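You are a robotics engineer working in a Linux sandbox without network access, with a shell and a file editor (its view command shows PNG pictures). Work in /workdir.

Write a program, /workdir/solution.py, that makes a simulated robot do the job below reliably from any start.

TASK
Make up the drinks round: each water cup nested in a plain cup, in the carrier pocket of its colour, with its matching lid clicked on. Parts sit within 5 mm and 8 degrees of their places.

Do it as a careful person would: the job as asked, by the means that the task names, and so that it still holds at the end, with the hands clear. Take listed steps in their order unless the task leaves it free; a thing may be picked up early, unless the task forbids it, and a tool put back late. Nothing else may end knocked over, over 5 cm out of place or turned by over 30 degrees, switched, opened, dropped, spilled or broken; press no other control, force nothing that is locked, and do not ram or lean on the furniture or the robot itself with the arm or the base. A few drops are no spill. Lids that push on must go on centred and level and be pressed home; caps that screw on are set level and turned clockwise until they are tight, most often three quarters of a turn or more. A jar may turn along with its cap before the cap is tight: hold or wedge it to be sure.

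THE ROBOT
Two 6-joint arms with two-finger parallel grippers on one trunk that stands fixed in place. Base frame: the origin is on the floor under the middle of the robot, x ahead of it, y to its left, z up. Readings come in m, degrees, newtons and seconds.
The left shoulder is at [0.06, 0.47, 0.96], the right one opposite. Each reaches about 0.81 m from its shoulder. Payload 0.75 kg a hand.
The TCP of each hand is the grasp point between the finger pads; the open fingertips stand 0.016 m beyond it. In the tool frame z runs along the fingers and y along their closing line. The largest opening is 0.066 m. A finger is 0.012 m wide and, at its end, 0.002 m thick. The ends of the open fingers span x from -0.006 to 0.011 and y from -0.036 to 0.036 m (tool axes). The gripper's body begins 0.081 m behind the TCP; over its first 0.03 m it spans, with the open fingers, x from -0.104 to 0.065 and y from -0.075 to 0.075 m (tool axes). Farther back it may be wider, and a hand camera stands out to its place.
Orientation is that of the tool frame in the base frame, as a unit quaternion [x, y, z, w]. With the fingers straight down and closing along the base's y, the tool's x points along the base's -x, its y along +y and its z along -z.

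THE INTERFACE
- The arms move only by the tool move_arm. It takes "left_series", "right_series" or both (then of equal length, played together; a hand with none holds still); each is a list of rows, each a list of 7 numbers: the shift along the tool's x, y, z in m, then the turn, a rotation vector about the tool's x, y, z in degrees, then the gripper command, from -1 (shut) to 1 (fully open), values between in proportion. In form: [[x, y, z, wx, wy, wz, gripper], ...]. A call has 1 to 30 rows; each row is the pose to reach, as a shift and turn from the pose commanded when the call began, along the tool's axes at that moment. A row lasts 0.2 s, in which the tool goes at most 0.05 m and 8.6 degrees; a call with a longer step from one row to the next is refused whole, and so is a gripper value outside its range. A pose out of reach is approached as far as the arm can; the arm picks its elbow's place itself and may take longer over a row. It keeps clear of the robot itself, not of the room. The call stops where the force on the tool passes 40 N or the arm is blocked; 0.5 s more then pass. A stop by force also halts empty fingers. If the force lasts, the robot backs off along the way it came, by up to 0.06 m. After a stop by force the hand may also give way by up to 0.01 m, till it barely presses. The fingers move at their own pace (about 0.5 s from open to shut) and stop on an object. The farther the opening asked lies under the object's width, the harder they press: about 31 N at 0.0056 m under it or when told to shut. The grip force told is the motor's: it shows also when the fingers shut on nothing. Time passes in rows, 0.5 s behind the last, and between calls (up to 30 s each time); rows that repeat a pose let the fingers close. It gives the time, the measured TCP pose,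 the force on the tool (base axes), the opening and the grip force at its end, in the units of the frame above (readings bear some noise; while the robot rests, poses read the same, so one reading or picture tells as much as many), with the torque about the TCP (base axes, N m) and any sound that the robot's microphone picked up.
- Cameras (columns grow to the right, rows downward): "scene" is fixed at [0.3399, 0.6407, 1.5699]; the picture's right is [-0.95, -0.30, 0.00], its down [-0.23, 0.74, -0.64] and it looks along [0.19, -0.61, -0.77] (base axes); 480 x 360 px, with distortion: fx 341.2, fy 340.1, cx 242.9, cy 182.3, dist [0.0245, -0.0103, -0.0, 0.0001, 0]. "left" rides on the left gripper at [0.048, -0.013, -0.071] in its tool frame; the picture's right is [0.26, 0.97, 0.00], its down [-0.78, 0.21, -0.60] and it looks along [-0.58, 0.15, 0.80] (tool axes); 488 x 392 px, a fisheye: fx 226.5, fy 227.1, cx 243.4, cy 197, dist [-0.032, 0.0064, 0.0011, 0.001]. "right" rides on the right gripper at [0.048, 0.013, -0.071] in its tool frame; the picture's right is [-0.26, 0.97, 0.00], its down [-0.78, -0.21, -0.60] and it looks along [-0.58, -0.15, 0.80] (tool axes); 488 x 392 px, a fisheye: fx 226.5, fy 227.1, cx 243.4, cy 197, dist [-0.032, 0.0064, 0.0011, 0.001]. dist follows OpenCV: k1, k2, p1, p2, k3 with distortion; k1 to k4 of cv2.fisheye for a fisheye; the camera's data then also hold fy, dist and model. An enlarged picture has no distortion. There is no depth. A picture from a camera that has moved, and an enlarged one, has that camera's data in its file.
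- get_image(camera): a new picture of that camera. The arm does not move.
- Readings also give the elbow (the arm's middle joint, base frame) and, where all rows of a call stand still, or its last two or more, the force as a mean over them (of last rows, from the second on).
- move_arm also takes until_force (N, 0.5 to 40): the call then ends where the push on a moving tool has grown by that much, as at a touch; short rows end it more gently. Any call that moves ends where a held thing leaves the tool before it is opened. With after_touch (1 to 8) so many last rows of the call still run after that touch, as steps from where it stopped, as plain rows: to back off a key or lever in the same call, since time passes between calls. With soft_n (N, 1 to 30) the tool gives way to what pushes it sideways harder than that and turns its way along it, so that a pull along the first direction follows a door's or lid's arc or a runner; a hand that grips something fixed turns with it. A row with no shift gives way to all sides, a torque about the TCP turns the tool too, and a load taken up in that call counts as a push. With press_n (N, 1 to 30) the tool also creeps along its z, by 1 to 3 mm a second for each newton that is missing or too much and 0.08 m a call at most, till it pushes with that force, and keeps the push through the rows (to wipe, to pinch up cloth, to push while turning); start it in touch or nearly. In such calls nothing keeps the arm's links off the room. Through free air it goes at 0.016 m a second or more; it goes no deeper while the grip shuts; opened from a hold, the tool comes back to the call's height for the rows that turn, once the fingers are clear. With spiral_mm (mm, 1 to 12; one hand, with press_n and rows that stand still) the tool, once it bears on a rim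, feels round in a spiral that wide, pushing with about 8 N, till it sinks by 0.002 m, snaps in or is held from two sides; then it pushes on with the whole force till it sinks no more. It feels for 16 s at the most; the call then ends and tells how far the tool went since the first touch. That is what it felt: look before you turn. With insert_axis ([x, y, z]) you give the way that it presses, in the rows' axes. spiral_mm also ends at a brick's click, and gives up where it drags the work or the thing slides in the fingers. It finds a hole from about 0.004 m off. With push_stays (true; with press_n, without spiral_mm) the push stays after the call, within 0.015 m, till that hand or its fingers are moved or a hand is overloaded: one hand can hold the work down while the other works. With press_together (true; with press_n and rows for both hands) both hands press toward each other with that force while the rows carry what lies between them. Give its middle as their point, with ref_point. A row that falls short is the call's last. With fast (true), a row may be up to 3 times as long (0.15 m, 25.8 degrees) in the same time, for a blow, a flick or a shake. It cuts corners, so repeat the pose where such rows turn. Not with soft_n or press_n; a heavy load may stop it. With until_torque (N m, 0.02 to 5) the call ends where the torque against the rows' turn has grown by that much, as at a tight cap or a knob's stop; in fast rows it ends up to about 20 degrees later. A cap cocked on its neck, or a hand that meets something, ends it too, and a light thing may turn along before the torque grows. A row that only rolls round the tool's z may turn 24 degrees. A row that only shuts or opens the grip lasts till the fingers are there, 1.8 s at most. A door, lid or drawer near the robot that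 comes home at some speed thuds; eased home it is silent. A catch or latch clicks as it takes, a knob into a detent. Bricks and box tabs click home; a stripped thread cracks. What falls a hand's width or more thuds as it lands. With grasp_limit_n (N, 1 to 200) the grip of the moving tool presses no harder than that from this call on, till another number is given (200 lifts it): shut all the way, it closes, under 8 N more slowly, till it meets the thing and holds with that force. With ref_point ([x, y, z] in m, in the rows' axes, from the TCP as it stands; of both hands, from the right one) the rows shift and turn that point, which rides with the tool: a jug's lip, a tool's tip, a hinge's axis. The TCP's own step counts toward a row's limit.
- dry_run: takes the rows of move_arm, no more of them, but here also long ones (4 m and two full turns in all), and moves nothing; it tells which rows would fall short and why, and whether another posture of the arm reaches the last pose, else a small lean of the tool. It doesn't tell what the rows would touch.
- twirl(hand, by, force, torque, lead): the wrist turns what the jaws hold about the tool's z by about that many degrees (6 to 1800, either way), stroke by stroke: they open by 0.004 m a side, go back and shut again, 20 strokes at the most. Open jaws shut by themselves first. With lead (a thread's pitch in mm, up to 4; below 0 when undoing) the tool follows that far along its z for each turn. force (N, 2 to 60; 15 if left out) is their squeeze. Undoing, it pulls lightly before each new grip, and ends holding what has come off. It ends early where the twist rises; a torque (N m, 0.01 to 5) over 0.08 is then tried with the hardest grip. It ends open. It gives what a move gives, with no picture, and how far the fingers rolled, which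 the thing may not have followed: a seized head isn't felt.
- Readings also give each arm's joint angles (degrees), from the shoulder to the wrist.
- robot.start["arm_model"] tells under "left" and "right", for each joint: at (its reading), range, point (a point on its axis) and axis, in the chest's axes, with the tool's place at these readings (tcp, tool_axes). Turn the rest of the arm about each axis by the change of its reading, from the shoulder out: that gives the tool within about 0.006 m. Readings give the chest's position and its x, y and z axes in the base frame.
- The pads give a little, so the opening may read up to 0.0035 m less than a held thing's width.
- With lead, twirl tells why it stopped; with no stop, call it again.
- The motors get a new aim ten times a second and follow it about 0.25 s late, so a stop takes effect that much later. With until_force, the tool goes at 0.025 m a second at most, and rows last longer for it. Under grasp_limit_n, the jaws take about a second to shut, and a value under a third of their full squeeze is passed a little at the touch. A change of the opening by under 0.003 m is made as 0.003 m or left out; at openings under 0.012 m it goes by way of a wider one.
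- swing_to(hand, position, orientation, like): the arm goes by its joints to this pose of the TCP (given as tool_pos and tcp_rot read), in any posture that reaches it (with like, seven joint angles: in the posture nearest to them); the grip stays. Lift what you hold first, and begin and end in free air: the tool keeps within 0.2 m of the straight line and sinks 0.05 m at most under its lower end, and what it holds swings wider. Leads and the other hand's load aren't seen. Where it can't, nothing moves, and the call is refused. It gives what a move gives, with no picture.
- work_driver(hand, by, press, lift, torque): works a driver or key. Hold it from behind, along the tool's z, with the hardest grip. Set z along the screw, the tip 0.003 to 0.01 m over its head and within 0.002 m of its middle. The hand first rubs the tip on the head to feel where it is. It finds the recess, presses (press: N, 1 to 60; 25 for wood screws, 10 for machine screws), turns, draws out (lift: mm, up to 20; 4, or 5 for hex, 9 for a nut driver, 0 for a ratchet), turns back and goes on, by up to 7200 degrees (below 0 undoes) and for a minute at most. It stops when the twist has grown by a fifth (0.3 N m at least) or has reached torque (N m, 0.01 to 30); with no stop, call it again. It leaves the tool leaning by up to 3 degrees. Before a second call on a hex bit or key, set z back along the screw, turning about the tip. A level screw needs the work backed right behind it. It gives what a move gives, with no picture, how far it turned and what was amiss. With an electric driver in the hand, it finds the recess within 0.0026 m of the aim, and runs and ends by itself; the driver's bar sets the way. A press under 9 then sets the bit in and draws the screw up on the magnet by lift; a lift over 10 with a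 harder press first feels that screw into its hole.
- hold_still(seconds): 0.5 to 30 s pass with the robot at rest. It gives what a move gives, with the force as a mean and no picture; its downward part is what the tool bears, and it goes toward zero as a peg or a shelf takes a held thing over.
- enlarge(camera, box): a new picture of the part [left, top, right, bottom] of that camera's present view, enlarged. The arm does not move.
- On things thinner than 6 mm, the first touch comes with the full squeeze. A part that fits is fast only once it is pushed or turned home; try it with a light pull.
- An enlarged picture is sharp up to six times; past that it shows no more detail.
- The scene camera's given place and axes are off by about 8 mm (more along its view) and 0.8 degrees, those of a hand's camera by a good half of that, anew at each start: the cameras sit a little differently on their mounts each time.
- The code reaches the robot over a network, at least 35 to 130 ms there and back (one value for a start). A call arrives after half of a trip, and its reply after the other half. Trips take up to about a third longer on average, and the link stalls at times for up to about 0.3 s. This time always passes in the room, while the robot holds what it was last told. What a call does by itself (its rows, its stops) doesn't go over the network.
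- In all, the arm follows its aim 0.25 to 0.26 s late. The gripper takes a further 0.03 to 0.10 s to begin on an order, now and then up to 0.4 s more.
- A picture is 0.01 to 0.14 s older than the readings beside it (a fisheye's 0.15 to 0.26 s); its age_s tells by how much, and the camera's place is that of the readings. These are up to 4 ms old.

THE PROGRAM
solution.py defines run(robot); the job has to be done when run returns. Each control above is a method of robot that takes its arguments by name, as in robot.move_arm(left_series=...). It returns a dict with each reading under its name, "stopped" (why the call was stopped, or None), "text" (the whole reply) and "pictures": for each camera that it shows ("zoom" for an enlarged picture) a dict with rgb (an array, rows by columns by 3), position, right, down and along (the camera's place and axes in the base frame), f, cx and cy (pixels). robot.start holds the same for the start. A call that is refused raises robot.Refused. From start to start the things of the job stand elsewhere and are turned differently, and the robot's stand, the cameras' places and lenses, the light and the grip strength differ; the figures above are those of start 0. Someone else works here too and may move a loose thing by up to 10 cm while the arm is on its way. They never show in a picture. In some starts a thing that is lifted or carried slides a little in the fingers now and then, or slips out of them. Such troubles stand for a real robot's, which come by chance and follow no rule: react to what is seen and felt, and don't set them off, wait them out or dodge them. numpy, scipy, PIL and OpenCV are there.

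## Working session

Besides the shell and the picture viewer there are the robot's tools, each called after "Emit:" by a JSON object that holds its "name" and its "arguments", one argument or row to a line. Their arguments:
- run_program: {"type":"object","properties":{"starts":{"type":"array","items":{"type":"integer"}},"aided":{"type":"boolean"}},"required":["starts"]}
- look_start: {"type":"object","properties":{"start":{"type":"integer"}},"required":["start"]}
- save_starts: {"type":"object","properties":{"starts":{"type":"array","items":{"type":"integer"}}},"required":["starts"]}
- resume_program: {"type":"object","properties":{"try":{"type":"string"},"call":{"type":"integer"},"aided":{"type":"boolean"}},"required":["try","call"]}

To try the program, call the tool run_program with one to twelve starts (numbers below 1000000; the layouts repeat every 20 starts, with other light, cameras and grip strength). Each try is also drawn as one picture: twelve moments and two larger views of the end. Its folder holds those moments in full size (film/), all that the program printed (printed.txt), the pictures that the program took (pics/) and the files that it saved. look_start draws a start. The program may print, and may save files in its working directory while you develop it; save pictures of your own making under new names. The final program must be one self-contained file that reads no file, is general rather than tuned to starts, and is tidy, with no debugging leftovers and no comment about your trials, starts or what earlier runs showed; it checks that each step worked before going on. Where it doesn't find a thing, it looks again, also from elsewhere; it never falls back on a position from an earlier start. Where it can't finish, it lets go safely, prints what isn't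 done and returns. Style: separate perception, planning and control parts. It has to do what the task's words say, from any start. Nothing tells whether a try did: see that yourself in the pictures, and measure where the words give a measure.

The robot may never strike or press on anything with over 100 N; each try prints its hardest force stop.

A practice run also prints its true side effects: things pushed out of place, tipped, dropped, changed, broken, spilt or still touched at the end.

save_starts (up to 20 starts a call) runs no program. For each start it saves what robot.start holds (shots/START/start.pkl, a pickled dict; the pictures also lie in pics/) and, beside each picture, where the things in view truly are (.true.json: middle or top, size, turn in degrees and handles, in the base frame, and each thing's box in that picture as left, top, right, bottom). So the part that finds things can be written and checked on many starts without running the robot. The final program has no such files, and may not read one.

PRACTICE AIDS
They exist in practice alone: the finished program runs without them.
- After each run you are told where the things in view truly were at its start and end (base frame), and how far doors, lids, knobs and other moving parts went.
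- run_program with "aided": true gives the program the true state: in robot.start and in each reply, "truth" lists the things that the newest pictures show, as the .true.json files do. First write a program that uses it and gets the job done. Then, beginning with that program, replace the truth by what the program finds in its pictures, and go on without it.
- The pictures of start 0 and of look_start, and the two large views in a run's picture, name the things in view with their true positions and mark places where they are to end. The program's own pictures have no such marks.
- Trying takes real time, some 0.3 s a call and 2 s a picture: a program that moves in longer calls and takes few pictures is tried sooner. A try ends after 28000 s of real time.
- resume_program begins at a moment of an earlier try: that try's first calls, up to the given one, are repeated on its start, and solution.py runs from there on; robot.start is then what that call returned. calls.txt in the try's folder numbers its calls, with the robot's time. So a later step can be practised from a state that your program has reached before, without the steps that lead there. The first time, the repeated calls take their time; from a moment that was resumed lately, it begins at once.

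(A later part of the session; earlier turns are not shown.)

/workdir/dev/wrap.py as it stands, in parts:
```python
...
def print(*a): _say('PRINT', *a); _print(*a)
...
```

Emit:
{"name": "run_program", "arguments": {
  "starts": [132,133,134,135,136,137,138,139,140,141,142,143]
}}

```text
start 132: the program ran to its end; ended at 547 s after 297 calls; force stops 0; side effects: none; picture: runs/054_start132/film.png
truly, at the start (base frame, m): cup carrier middle [0.488, 0.05, 0.771], turned -174.0 degrees; plain cup middle [0.522, 0.255, 0.786], turned 108.0 degrees; water cup middle [0.347, -0.252, 0.786], turned 41.0 degrees; plain cup middle [0.422, 0.335, 0.786], turned -14.0 degrees; water cup middle [0.397, -0.164, 0.786], turned -91.0 degrees; plain cup middle [0.402, 0.236, 0.786], turned -91.0 degrees; water cup middle [0.574, -0.266, 0.786], turned 138.0 degrees; plain cup middle [0.336, 0.316, 0.786], turned -84.0 degrees; water cup middle [0.528, -0.139, 0.786], turned 46.0 degrees; cup lid middle [0.336, -0.008, 0.763], turned -91.0 degrees; cup lid middle [0.338, 0.172, 0.763], turned -91.0 degrees; cup lid middle [0.335, -0.098, 0.763], turned -91.0 degrees; cup lid middle [0.337, 0.082, 0.763], turned -91.0 degrees; drinks tray middle [0.444, 0.036, 0.754], turned -91.0 degrees
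truly, at the end (base frame, m): cup carrier middle [0.487, 0.05, 0.771], turned -174.0 degrees; plain cup middle [0.537, 0.01, 0.79], turned 86.0 degrees; water cup middle [0.537, 0.01, 0.803], turned 50.0 degrees; plain cup middle [0.528, 0.103, 0.79], turned -39.0 degrees; water cup middle [0.446, 0.0, 0.803], turned -94.0 degrees; plain cup middle [0.446, 0.0, 0.79], turned -112.0 degrees; water cup middle [0.528, 0.103, 0.803], turned 177.0 degrees; plain cup middle [0.437, 0.091, 0.79], turned -103.0 degrees; water cup middle [0.437, 0.091, 0.804], turned 69.0 degrees; cup lid middle [0.537, 0.01, 0.839], turned -174.0 degrees; cup lid middle [0.446, 0.0, 0.838], turned -174.0 degrees; cup lid middle [0.528, 0.103, 0.838], turned -174.0 degrees; cup lid middle [0.437, 0.091, 0.84], turned -172.0 degrees
The round is made up.

start 133: the program ran to its end; ended at 508 s after 283 calls; force stops 0; side effects: none; picture: runs/054_start133/film.png
truly, at the start (base frame, m): cup carrier middle [0.49, 0.04, 0.771], turned -90.0 degrees; plain cup middle [0.549, 0.217, 0.786], turned -11.0 degrees; water cup middle [0.414, -0.289, 0.786], turned 127.0 degrees; plain cup middle [0.555, 0.354, 0.786], turned -116.0 degrees; water cup middle [0.43, -0.179, 0.786], turned -172.0 degrees; plain cup middle [0.424, 0.21, 0.786], turned 71.0 degrees; water cup middle [0.576, -0.274, 0.786], turned -50.0 degrees; plain cup middle [0.36, 0.306, 0.786], turned 127.0 degrees; water cup middle [0.544, -0.123, 0.786], turned 146.0 degrees; cup lid middle [0.337, -0.006, 0.763], turned -90.0 degrees; cup lid middle [0.322, 0.197, 0.763], turned -128.0 degrees; cup lid middle [0.324, -0.138, 0.763], turned -144.0 degrees; cup lid middle [0.337, 0.084, 0.763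], turned -90.0 degrees; drinks tray middle [0.445, 0.04, 0.754], turned -90.0 degrees
truly, at the end (base frame, m): cup carrier middle [0.49, 0.04, 0.771], turned -90.0 degrees; plain cup middle [0.536, -0.006, 0.79], turned -30.0 degrees; water cup middle [0.535, 0.087, 0.803], turned 148.0 degrees; plain cup middle [0.535, 0.087, 0.79], turned -140.0 degrees; water cup middle [0.536, -0.006, 0.805], turned -166.0 degrees; plain cup middle [0.444, -0.006, 0.79], turned 53.0 degrees; water cup middle [0.442, 0.086, 0.802], turned -16.0 degrees; plain cup middle [0.442, 0.086, 0.79], turned 110.0 degrees; water cup middle [0.444, -0.006, 0.802], turned 161.0 degrees; cup lid middle [0.535, 0.087, 0.838], turned -88.0 degrees; cup lid middle [0.536, -0.006, 0.841], turned -91.0 degrees; cup lid middle [0.442, 0.086, 0.837], turned -90.0 degrees; cup lid middle [0.444, -0.006, 0.838], turned -88.0 degrees
The round is made up.

start 134: the program ran to its end; ended at 572 s after 321 calls; force stops 0; side effects: none; picture: runs/054_start134/film.png
truly, at the start (base frame, m): cup carrier middle [0.487, 0.015, 0.771], turned -91.0 degrees; plain cup middle [0.512, 0.178, 0.786], turned 167.0 degrees; water cup middle [0.306, -0.217, 0.786], turned -156.0 degrees; plain cup middle [0.502, 0.358, 0.786], turned 133.0 degrees; water cup middle [0.418, -0.154, 0.786], turned 165.0 degrees; plain cup middle [0.319, 0.298, 0.786], turned -172.0 degrees; water cup middle [0.474, -0.296, 0.786], turned -95.0 degrees; plain cup middle [0.401, 0.322, 0.786], turned -91.0 degrees; water cup middle [0.552, -0.184, 0.786], turned 99.0 degrees; cup lid middle [0.327, -0.037, 0.763], turned -1.0 degrees; cup lid middle [0.336, 0.152, 0.763], turned -91.0 degrees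; cup lid middle [0.332, -0.118, 0.763], turned -91.0 degrees; cup lid middle [0.334, 0.062, 0.763], turned -91.0 degrees; drinks tray middle [0.442, 0.016, 0.754], turned -91.0 degrees; drinks leaflet middle [0.75, 0.107, 0.883], turned -97.0 degrees
truly, at the end (base frame, m): cup carrier middle [0.487, 0.016, 0.771], turned -91.0 degrees; plain cup middle [0.532, -0.032, 0.79], turned 154.0 degrees; water cup middle [0.534, 0.061, 0.803], turned -150.0 degrees; plain cup middle [0.534, 0.061, 0.79], turned 102.0 degrees; water cup middle [0.532, -0.032, 0.804], turned 171.0 degrees; plain cup middle [0.441, 0.064, 0.79], turned -180.0 degrees; water cup middle [0.441, 0.064, 0.801], turned -72.0 degrees; plain cup middle [0.44, -0.031, 0.79], turned -124.0 degrees; water cup middle [0.44, -0.031, 0.804], turned 112.0 degrees; cup lid middle [0.534, 0.061, 0.838], turned -89.0 degrees; cup lid middle [0.532, -0.032, 0.839], turned -87.0 degrees; cup lid middle [0.441, 0.064, 0.837], turned -92.0 degrees; cup lid middle [0.44, -0.031, 0.839], turned -92.0 degrees
Setback: the left arm was stopped: stopped in row 6 (left hand): the held thing left the tool; the commanded pose is now the measured one
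The round is made up.

start 135: the program ran to its end; ended at 517 s after 295 calls; force stops 0; side effects: none; picture: runs/054_start135/film.png
truly, at the start (base frame, m): cup carrier middle [0.487, -0.005, 0.771], turned -90.0 degrees; plain cup middle [0.563, 0.212, 0.786], turned -153.0 degrees; water cup middle [0.319, -0.22, 0.786], turned -91.0 degrees; plain cup middle [0.545, 0.338, 0.786], turned 149.0 degrees; water cup middle [0.42, -0.175, 0.786], turned -86.0 degrees; plain cup middle [0.326, 0.24, 0.786], turned -55.0 degrees; water cup middle [0.499, -0.3, 0.786], turned -118.0 degrees; plain cup middle [0.43, 0.302, 0.786], turned -145.0 degrees; water cup middle [0.563, -0.184, 0.786], turned 65.0 degrees; cup lid middle [0.325, -0.336, 0.763], turned -68.0 degrees; cup lid middle [0.335, 0.131, 0.763], turned -90.0 degrees; cup lid middle [0.324, -0.048, 0.763], turned -66.0 degrees; cup lid middle [0.334, 0.041, 0.763], turned -90.0 degrees; drinks tray middle [0.442, -0.005, 0.754], turned -90.0 degrees
truly, at the end (base frame, m): cup carrier middle [0.487, -0.005, 0.771], turned -90.0 degrees; plain cup middle [0.532, 0.04, 0.79], turned -162.0 degrees; water cup middle [0.532, 0.04, 0.803], turned -90.0 degrees; plain cup middle [0.441, 0.043, 0.79], turned 120.0 degrees; water cup middle [0.533, -0.053, 0.805], turned -83.0 degrees; plain cup middle [0.533, -0.053, 0.79], turned -61.0 degrees; water cup middle [0.441, 0.043, 0.805], turned -88.0 degrees; plain cup middle [0.44, -0.053, 0.79], turned -170.0 degrees; water cup middle [0.44, -0.053, 0.802], turned 82.0 degrees; cup lid middle [0.532, 0.04, 0.838], turned -92.0 degrees; cup lid middle [0.533, -0.053, 0.84], turned -88.0 degrees; cup lid middle [0.441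, 0.043, 0.841], turned -92.0 degrees; cup lid middle [0.44, -0.053, 0.838], turned -88.0 degrees
Setback: the left arm was stopped: stopped in row 1 (left hand): the held thing left the tool; the commanded pose is now the measured one
The round is made up.

start 136: the program ran to its end; ended at 522 s after 296 calls; force stops 0; side effects: none; picture: runs/054_start136/film.png
truly, at the start (base frame, m): cup carrier middle [0.481, 0.149, 0.771], turned 179.0 degrees; plain cup middle [0.509, 0.29, 0.786], turned -89.0 degrees; water cup middle [0.339, -0.141, 0.786], turned 139.0 degrees; plain cup middle [0.543, 0.409, 0.786], turned 122.0 degrees; water cup middle [0.454, -0.097, 0.786], turned -7.0 degrees; plain cup middle [0.356, 0.325, 0.786], turned 150.0 degrees; water cup middle [0.438, -0.252, 0.786], turned 131.0 degrees; plain cup middle [0.384, 0.416, 0.786], turned 99.0 degrees; water cup middle [0.544, -0.09, 0.786], turned 122.0 degrees; cup lid middle [0.331, 0.042, 0.763], turned -89.0 degrees; cup lid middle [0.327, 0.222, 0.763], turned -89.0 degrees; cup lid middle [0.333, -0.048, 0.763], turned -89.0 degrees; cup lid middle [0.329, 0.132, 0.763], turned -89.0 degrees; drinks tray middle [0.438, 0.089, 0.754], turned -89.0 degrees
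truly, at the end (base frame, m): cup carrier middle [0.481, 0.149, 0.771], turned 180.0 degrees; plain cup middle [0.528, 0.196, 0.79], turned -92.0 degrees; water cup middle [0.526, 0.103, 0.803], turned 165.0 degrees; plain cup middle [0.526, 0.103, 0.79], turned 93.0 degrees; water cup middle [0.435, 0.104, 0.804], turned 0.0 degrees; plain cup middle [0.434, 0.195, 0.79], turned 133.0 degrees; water cup middle [0.528, 0.196, 0.803], turned 178.0 degrees; plain cup middle [0.435, 0.104, 0.79], turned 71.0 degrees; water cup middle [0.434, 0.195, 0.802], turned 133.0 degrees; cup lid middle [0.526, 0.103, 0.838], turned 180.0 degrees; cup lid middle [0.435, 0.104, 0.839], turned 175.0 degrees; cup lid middle [0.528, 0.196, 0.838], turned 178.0 degrees; cup lid middle [0.434, 0.195, 0.837], turned 179.0 degrees; drinks tray middle [0.438, 0.089, 0.754], turned -89.0 degrees
The round is made up.

start 137: the program ran to its end; ended at 490 s after 280 calls; force stops 0; side effects: none; picture: runs/054_start137/film.png
truly, at the start (base frame, m): cup carrier middle [0.491, 0.035, 0.771], turned -89.0 degrees; plain cup middle [0.552, 0.247, 0.786], turned -14.0 degrees; water cup middle [0.333, -0.281, 0.786], turned 79.0 degrees; plain cup middle [0.573, 0.373, 0.786], turned -40.0 degrees; water cup middle [0.405, -0.167, 0.786], turned -89.0 degrees; plain cup middle [0.444, 0.202, 0.786], turned -178.0 degrees; water cup middle [0.435, -0.302, 0.786], turned -178.0 degrees; plain cup middle [0.324, 0.256, 0.786], turned 46.0 degrees; water cup middle [0.562, -0.137, 0.786], turned -122.0 degrees; cup lid middle [0.339, -0.013, 0.763], turned -89.0 degrees; cup lid middle [0.327, 0.358, 0.763], turned 5.0 degrees; cup lid middle [0.341, -0.103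, 0.763], turned -89.0 degrees; cup lid middle [0.337, 0.077, 0.763], turned -89.0 degrees; drinks tray middle [0.446, 0.034, 0.754], turned -89.0 degrees; drinks leaflet middle [0.746, 0.118, 0.883], turned -90.0 degrees
truly, at the end (base frame, m): cup carrier middle [0.491, 0.035, 0.771], turned -89.0 degrees; plain cup middle [0.446, -0.011, 0.79], turned -35.0 degrees; water cup middle [0.535, 0.083, 0.803], turned 92.0 degrees; plain cup middle [0.538, -0.009, 0.79], turned -72.0 degrees; water cup middle [0.538, -0.009, 0.803], turned -90.0 degrees; plain cup middle [0.535, 0.083, 0.79], turned -178.0 degrees; water cup middle [0.444, 0.081, 0.804], turned -146.0 degrees; plain cup middle [0.444, 0.081, 0.79], turned 40.0 degrees; water cup middle [0.446, -0.011, 0.802], turned -107.0 degrees; cup lid middle [0.535, 0.083, 0.838], turned -89.0 degrees; cup lid middle [0.538, -0.009, 0.838], turned -90.0 degrees; cup lid middle [0.444, 0.081, 0.84], turned -91.0 degrees; cup lid middle [0.446, -0.011, 0.838], turned -89.0 degrees
Setback: the plain cup has moved
The round is made up.

start 138: the program ran to its end; ended at 477 s after 278 calls; force stops 0; side effects: none; picture: runs/054_start138/film.png
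truly, at the start (base frame, m): cup carrier middle [0.482, -0.104, 0.771], turned -90.0 degrees; plain cup middle [0.512, 0.096, 0.786], turned -90.0 degrees; water cup middle [0.319, -0.417, 0.786], turned -14.0 degrees; plain cup middle [0.499, 0.177, 0.786], turned 90.0 degrees; water cup middle [0.427, -0.339, 0.786], turned 107.0 degrees; plain cup middle [0.38, 0.118, 0.786], turned -162.0 degrees; water cup middle [0.556, -0.416, 0.786], turned -126.0 degrees; plain cup middle [0.385, 0.238, 0.786], turned 41.0 degrees; water cup middle [0.522, -0.263, 0.786], turned 165.0 degrees; cup lid middle [0.329, -0.149, 0.763], turned -90.0 degrees; cup lid middle [0.329, 0.031, 0.763], turned -90.0 degrees; cup lid middle [0.329, -0.239, 0.763], turned -90.0 degrees; cup lid middle [0.329, -0.059, 0.763], turned -90.0 degrees; drinks tray middle [0.437, -0.104, 0.754], turned -90.0 degrees
truly, at the end (base frame, m): cup carrier middle [0.482, -0.105, 0.771], turned -90.0 degrees; plain cup middle [0.527, -0.152, 0.79], turned -109.0 degrees; water cup middle [0.528, -0.058, 0.803], turned 15.0 degrees; plain cup middle [0.434, -0.06, 0.79], turned 72.0 degrees; water cup middle [0.527, -0.152, 0.803], turned 125.0 degrees; plain cup middle [0.528, -0.058, 0.79], turned 177.0 degrees; water cup middle [0.434, -0.06, 0.802], turned -90.0 degrees; plain cup middle [0.435, -0.152, 0.79], turned 17.0 degrees; water cup middle [0.435, -0.152, 0.802], turned 179.0 degrees; cup lid middle [0.528, -0.058, 0.838], turned -91.0 degrees; cup lid middle [0.527, -0.152, 0.838], turned -88.0 degrees; cup lid middle [0.434, -0.06, 0.838], turned -91.0 degrees; cup lid middle [0.435, -0.152, 0.837], turned -90.0 degrees; drinks tray middle [0.437, -0.104, 0.754], turned -90.0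 degrees
The round is made up.

start 139: the program ran to its end; ended at 545 s after 305 calls; force stops 0; side effects: none; picture: runs/054_start139/film.png
truly, at the start (base frame, m): cup carrier middle [0.548, 0.06, 0.771], turned -90.0 degrees; plain cup middle [0.609, 0.286, 0.786], turned 116.0 degrees; water cup middle [0.517, -0.277, 0.786], turned 95.0 degrees; plain cup middle [0.372, 0.278, 0.786], turned -100.0 degrees; water cup middle [0.369, -0.266, 0.786], turned 5.0 degrees; plain cup middle [0.615, 0.398, 0.786], turned -16.0 degrees; water cup middle [0.626, -0.267, 0.786], turned -110.0 degrees; plain cup middle [0.462, 0.388, 0.786], turned -18.0 degrees; water cup middle [0.595, -0.182, 0.786], turned 86.0 degrees; cup lid middle [0.395, 0.015, 0.763], turned -90.0 degrees; cup lid middle [0.395, 0.195, 0.763], turned -90.0 degrees; cup lid middle [0.468, -0.135, 0.763], turned -92.0 degrees; cup lid middle [0.395, 0.105, 0.763], turned -90.0 degrees; drinks tray middle [0.503, 0.06, 0.754], turned -90.0 degrees
truly, at the end (base frame, m): cup carrier middle [0.548, 0.06, 0.771], turned -90.0 degrees; plain cup middle [0.593, 0.013, 0.79], turned 93.0 degrees; water cup middle [0.592, 0.107, 0.803], turned 134.0 degrees; plain cup middle [0.501, 0.105, 0.79], turned -112.0 degrees; water cup middle [0.593, 0.013, 0.805], turned 7.0 degrees; plain cup middle [0.592, 0.107, 0.79], turned -46.0 degrees; water cup middle [0.501, 0.105, 0.802], turned -76.0 degrees; plain cup middle [0.503, 0.014, 0.79], turned -53.0 degrees; water cup middle [0.503, 0.014, 0.803], turned 109.0 degrees; cup lid middle [0.592, 0.107, 0.838], turned -91.0 degrees; cup lid middle [0.593, 0.013, 0.84], turned -94.0 degrees; cup lid middle [0.501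, 0.105, 0.837], turned -89.0 degrees; cup lid middle [0.503, 0.014, 0.839], turned -90.0 degrees
The round is made up.

start 140: the program ran to its end; ended at 635 s after 346 calls; force stops 0; side effects: none; picture: runs/054_start140/film.png
truly, at the start (base frame, m): cup carrier middle [0.579, 0.005, 0.771], turned -87.0 degrees; plain cup middle [0.642, 0.281, 0.786], turned -171.0 degrees; water cup middle [0.526, -0.237, 0.786], turned 39.0 degrees; plain cup middle [0.577, 0.372, 0.786], turned -165.0 degrees; water cup middle [0.412, -0.281, 0.786], turned 9.0 degrees; plain cup middle [0.404, 0.285, 0.786], turned 178.0 degrees; water cup middle [0.641, -0.276, 0.786], turned 31.0 degrees; plain cup middle [0.441, 0.38, 0.786], turned -153.0 degrees; water cup middle [0.616, -0.162, 0.786], turned -177.0 degrees; cup lid middle [0.512, 0.167, 0.763], turned -91.0 degrees; cup lid middle [0.423, 0.193, 0.763], turned -89.0 degrees; cup lid middle [0.428, -0.077, 0.763], turned -89.0 degrees; cup lid middle [0.425, 0.103, 0.763], turned -89.0 degrees; drinks tray middle [0.534, 0.06, 0.754], turned -89.0 degrees
truly, at the end (base frame, m): cup carrier middle [0.578, 0.006, 0.771], turned -87.0 degrees; plain cup middle [0.622, 0.055, 0.79], turned 168.0 degrees; water cup middle [0.622, 0.055, 0.803], turned 78.0 degrees; plain cup middle [0.626, -0.038, 0.79], turned 143.0 degrees; water cup middle [0.626, -0.038, 0.803], turned 17.0 degrees; plain cup middle [0.534, -0.043, 0.79], turned 158.0 degrees; plain cup middle [0.53, 0.051, 0.79], turned 172.0 degrees; water cup middle [0.534, -0.043, 0.802], turned -166.0 degrees; cup lid middle [0.622, 0.055, 0.838], turned -87.0 degrees; cup lid middle [0.626, -0.038, 0.838], turned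 -88.0 degrees; cup lid middle [0.53, 0.051, 0.837], turned -87.0 degrees; cup lid middle [0.534, -0.043, 0.838], turned -88.0 degrees
The round is made up.

start 141: the program ran to its end; ended at 495 s after 286 calls; force stops 0; side effects: none; picture: runs/054_start141/film.png
truly, at the start (base frame, m): cup carrier middle [0.53, 0.013, 0.771], turned -89.0 degrees; plain cup middle [0.6, 0.162, 0.786], turned -15.0 degrees; water cup middle [0.39, -0.295, 0.786], turned 2.0 degrees; plain cup middle [0.512, 0.31, 0.786], turned 140.0 degrees; water cup middle [0.476, -0.211, 0.786], turned -72.0 degrees; plain cup middle [0.471, 0.184, 0.786], turned -161.0 degrees; water cup middle [0.544, -0.314, 0.786], turned -3.0 degrees; plain cup middle [0.396, 0.291, 0.786], turned 164.0 degrees; water cup middle [0.577, -0.144, 0.786], turned -84.0 degrees; cup lid middle [0.377, -0.034, 0.763], turned -89.0 degrees; cup lid middle [0.374, 0.146, 0.763], turned -89.0 degrees; cup lid middle [0.372, -0.178, 0.763], turned -165.0 degrees; cup lid middle [0.376, 0.056, 0.763], turned -89.0 degrees; drinks tray middle [0.485, 0.013, 0.754], turned -89.0 degrees
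truly, at the end (base frame, m): cup carrier middle [0.529, 0.013, 0.771], turned -89.0 degrees; plain cup middle [0.573, 0.06, 0.79], turned -20.0 degrees; water cup middle [0.573, 0.06, 0.803], turned 16.0 degrees; plain cup middle [0.482, 0.057, 0.79], turned 112.0 degrees; water cup middle [0.576, -0.034, 0.803], turned -63.0 degrees; plain cup middle [0.483, -0.035, 0.79], turned -179.0 degrees; water cup middle [0.482, 0.057, 0.802], turned 40.0 degrees; plain cup middle [0.576, -0.034, 0.79], turned 153.0 degrees; water cup middle [0.483, -0.035, 0.802], turned -71.0 degrees; cup lid middle [0.573, 0.06, 0.838], turned -90.0 degrees; cup lid middle [0.576, -0.034, 0.838], turned -89.0 degrees; cup lid middle [0.482, 0.057, 0.837], turned -88.0 degrees; cup lid middle [0.483, -0.035, 0.838], turned -88.0 degrees
The round is made up.

start 142: the program ran to its end; ended at 540 s after 307 calls; force stops 0; side effects: none; picture: runs/054_start142/film.png
truly, at the start (base frame, m): cup carrier middle [0.476, -0.055, 0.771], turned -90.0 degrees; plain cup middle [0.526, 0.097, 0.786], turned 154.0 degrees; water cup middle [0.367, -0.342, 0.786], turned 7.0 degrees; plain cup middle [0.504, 0.25, 0.786], turned -90.0 degrees; water cup middle [0.387, -0.256, 0.786], turned -90.0 degrees; plain cup middle [0.297, 0.21, 0.786], turned -8.0 degrees; water cup middle [0.495, -0.394, 0.786], turned -112.0 degrees; plain cup middle [0.412, 0.253, 0.786], turned 134.0 degrees; water cup middle [0.549, -0.259, 0.786], turned 127.0 degrees; cup lid middle [0.319, 0.098, 0.763], turned 48.0 degrees; cup lid middle [0.424, 0.13, 0.763], turned 179.0 degrees; cup lid middle [0.323, -0.191, 0.763], turned -90.0 degrees; cup lid middle [0.322, -0.011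, 0.763], turned -90.0 degrees; drinks tray middle [0.431, -0.055, 0.754], turned -90.0 degrees
truly, at the end (base frame, m): cup carrier middle [0.476, -0.054, 0.771], turned -90.0 degrees; plain cup middle [0.522, -0.009, 0.79], turned 147.0 degrees; water cup middle [0.522, -0.009, 0.805], turned 27.0 degrees; plain cup middle [0.429, -0.009, 0.79], turned -130.0 degrees; water cup middle [0.522, -0.1, 0.803], turned -79.0 degrees; plain cup middle [0.522, -0.1, 0.79], turned -43.0 degrees; water cup middle [0.429, -0.009, 0.802], turned -76.0 degrees; plain cup middle [0.429, -0.101, 0.79], turned 101.0 degrees; water cup middle [0.429, -0.101, 0.804], turned 152.0 degrees; cup lid middle [0.522, -0.009, 0.841], turned -92.0 degrees; cup lid middle [0.522, -0.1, 0.838], turned -92.0 degrees; cup lid middle [0.429, -0.009, 0.838], turned -87.0 degrees; cup lid middle [0.429, -0.101, 0.839], turned -89.0 degrees
The round is made up.

start 143: the program ran to its end; ended at 538 s after 304 calls; force stops 0; side effects: none; picture: runs/054_start143/film.png
truly, at the start (base frame, m): cup carrier middle [0.532, -0.056, 0.771], turned -91.0 degrees; plain cup middle [0.616, 0.185, 0.786], turned 170.0 degrees; water cup middle [0.406, -0.352, 0.786], turned 26.0 degrees; plain cup middle [0.612, 0.279, 0.786], turned 62.0 degrees; water cup middle [0.469, -0.254, 0.786], turned 37.0 degrees; plain cup middle [0.497, 0.191, 0.786], turned 40.0 degrees; water cup middle [0.58, -0.367, 0.786], turned -64.0 degrees; plain cup middle [0.383, 0.27, 0.786], turned -35.0 degrees; water cup middle [0.603, -0.268, 0.786], turned -153.0 degrees; cup lid middle [0.378, -0.097, 0.763], turned -91.0 degrees; cup lid middle [0.382, 0.083, 0.763], turned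 -91.0 degrees; cup lid middle [0.375, -0.187, 0.763], turned -91.0 degrees; cup lid middle [0.38, -0.007, 0.763], turned -91.0 degrees; drinks tray middle [0.487, -0.054, 0.754], turned -91.0 degrees
truly, at the end (base frame, m): cup carrier middle [0.531, -0.056, 0.771], turned -91.0 degrees; plain cup middle [0.486, -0.01, 0.79], turned 151.0 degrees; water cup middle [0.577, -0.012, 0.803], turned 53.0 degrees; plain cup middle [0.577, -0.012, 0.79], turned 35.0 degrees; water cup middle [0.577, -0.104, 0.804], turned 45.0 degrees; plain cup middle [0.577, -0.104, 0.79], turned 9.0 degrees; water cup middle [0.486, -0.01, 0.802], turned -29.0 degrees; plain cup middle [0.484, -0.102, 0.79], turned -52.0 degrees; water cup middle [0.484, -0.102, 0.803], turned -140.0 degrees; cup lid middle [0.577, -0.012, 0.838], turned -90.0 degrees; cup lid middle [0.577, -0.104, 0.839], turned -90.0 degrees; cup lid middle [0.486, -0.01, 0.838], turned -89.0 degrees; cup lid middle [0.484, -0.102, 0.839], turned -92.0 degrees
The round is made up.
```

```bash
cd /workdir && python3 - <<'E'
import glob,cv2,numpy as np
ims=[]
for s in range(132,144):
    f=sorted(glob.glob(f'runs/054_start{s}/pics/*.png'))[-1]
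    im=cv2.imread(f); im=np.clip(im*(170/np.percentile(im.mean(2),85)),0,255).astype(np.uint8)
    g=cv2.imread(sorted(glob.glob(f'runs/054_start{s}/film/*.png'))[-1]); 
    cv2.putText(im,str(s),(3,18),0,0.6,(0,255,255),2); ims.append(im[:260])
m=np.vstack([np.hstack(ims[i:i+3]) for i in range(0,12,3)]); cv2.imwrite('pics/m.png',m)
# stops: a move followed by a resync in mid transfer
for s in (134,135):
    L=[l.split() for l in open(f'runs/054_start{s}/calls.txt')]
    print(s,' '.join(f'{l[0]}{l[3][0]}' for l in L[:135]))
E
```

```text
134 1s 2m 3s 4m 5g 6m 7s 8m 9g 10m 11g 12m 13g 14m 15s 16m 17g 18m 19g 20m 21g 22m 23g 24m 25s 26m 27g 28m 29g 30m 31g 32m 33s 34m 35g 36m 37g 38m 39g 40m 41g 42m 43g 44m 45m 46g 47m 48m 49m 50g 51s 52m 53g 54m 55g 56m 57m 58m 59m 60g 61m 62g 63m 64g 65m 66m 67g 68m 69m 70g 71m 72g 73m 74g 75m 76m 77m 78m 79g 80m 81g 82m 83g 84m 85g 86m 87m 88g 89m 90g 91s 92m 93g 94m 95m 96g 97m 98m 99m 100m 101g 102m 103s 104m 105g 106m 107g 108m 109s 110m 111g 112m 113g 114m 115g 116m 117g 118m 119g 120m 121g 122m 123m 124m 125g 126s 127m 128g 129m 130g 131m 132m 133m 134m 135g
135 1s 2m 3s 4m 5g 6m 7s 8m 9g 10m 11g 12m 13g 14m 15s 16m 17g 18m 19g 20m 21g 22m 23g 24m 25g 26m 27g 28m 29m 30m 31g 32s 33m 34g 35m 36m 37m 38m 39g 40m 41m 42m 43m 44g 45m 46g 47m 48g 49m 50m 51m 52g 53m 54m 55g 56m 57g 58m 59m 60g 61m 62m 63m 64m 65g 66m 67g 68m 69m 70g 71m 72g 73m 74m 75g 76m 77g 78m 79g 80m 81m 82m 83m 84g 85m 86g 87m 88m 89g 90m 91m 92g 93m 94m 95m 96s 97m 98g 99m 100g 101m 102m 103m 104m 105g 106m 107s 108m 109g 110m 111g 112m 113m 114g 115m 116g 117m 118g 119m 120m 121g 122m 123g 124m 125m 126g 127m 128m 129m 130m 131g 132m 133g 134m 135m
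```

View /workdir/pics/m.png

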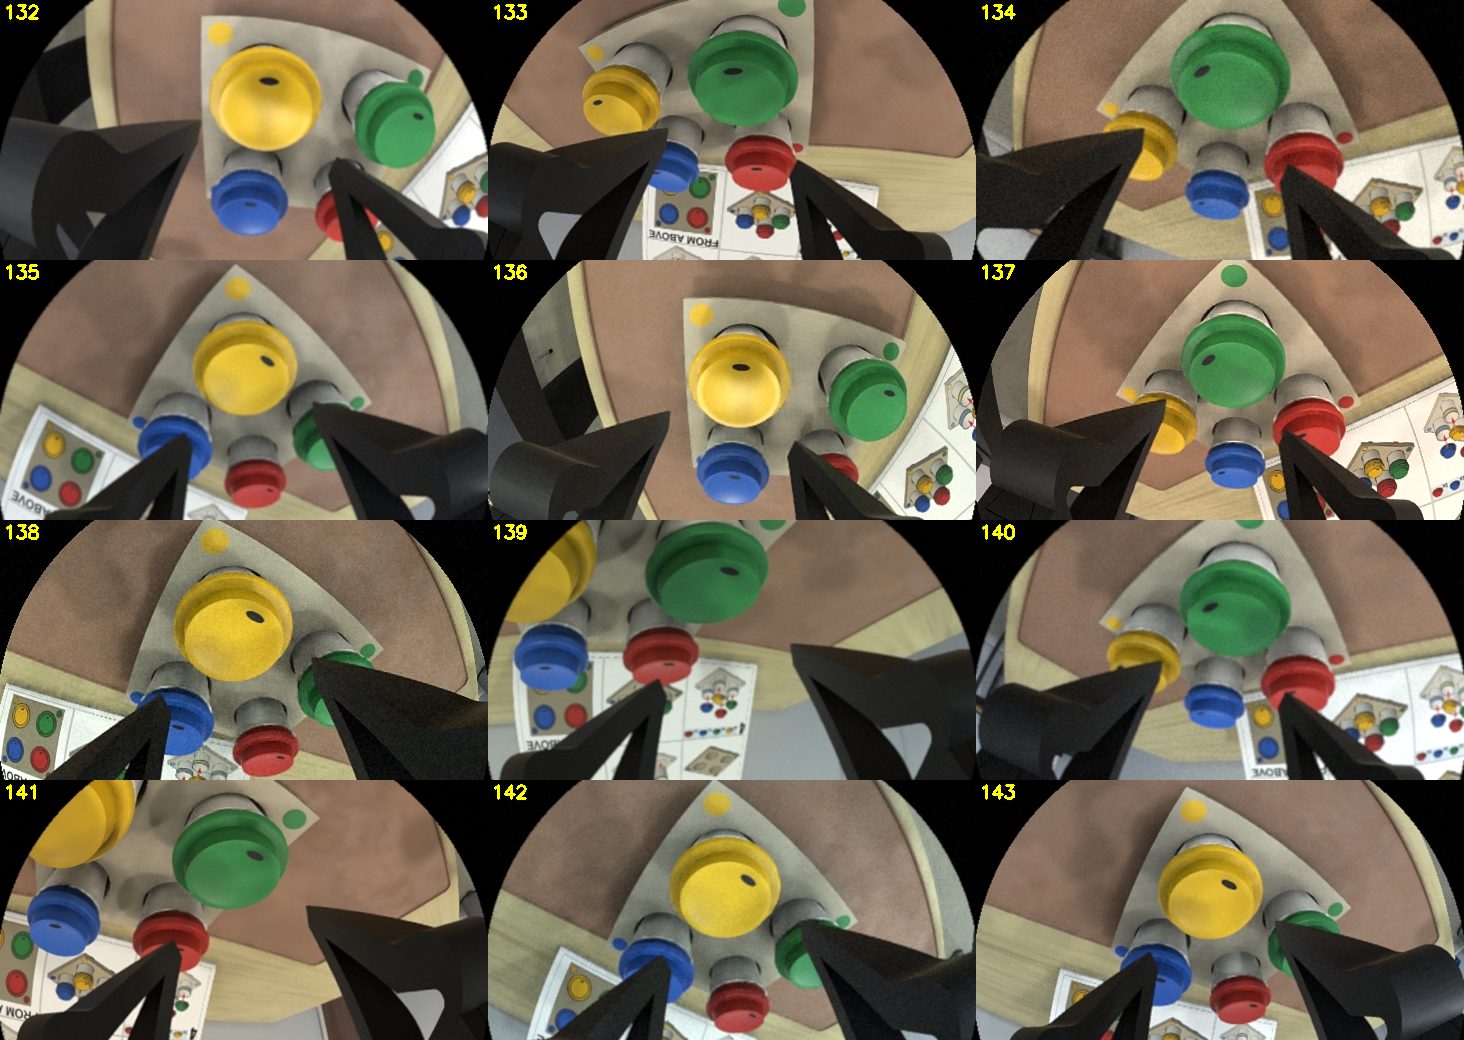

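```bash
cd /workdir && cmp solution.py dev/final_v3.py && echo same && python3 -m py_compile solution.py && wc -l solution.py && grep -nE "open\(|pickle|np\.load|imwrite|truth|\.save\(" solution.py | head; grep -niE "start [0-9]|trial|debug|earlier run" solution.py | head
```

```text
same
1921 solution.py
```

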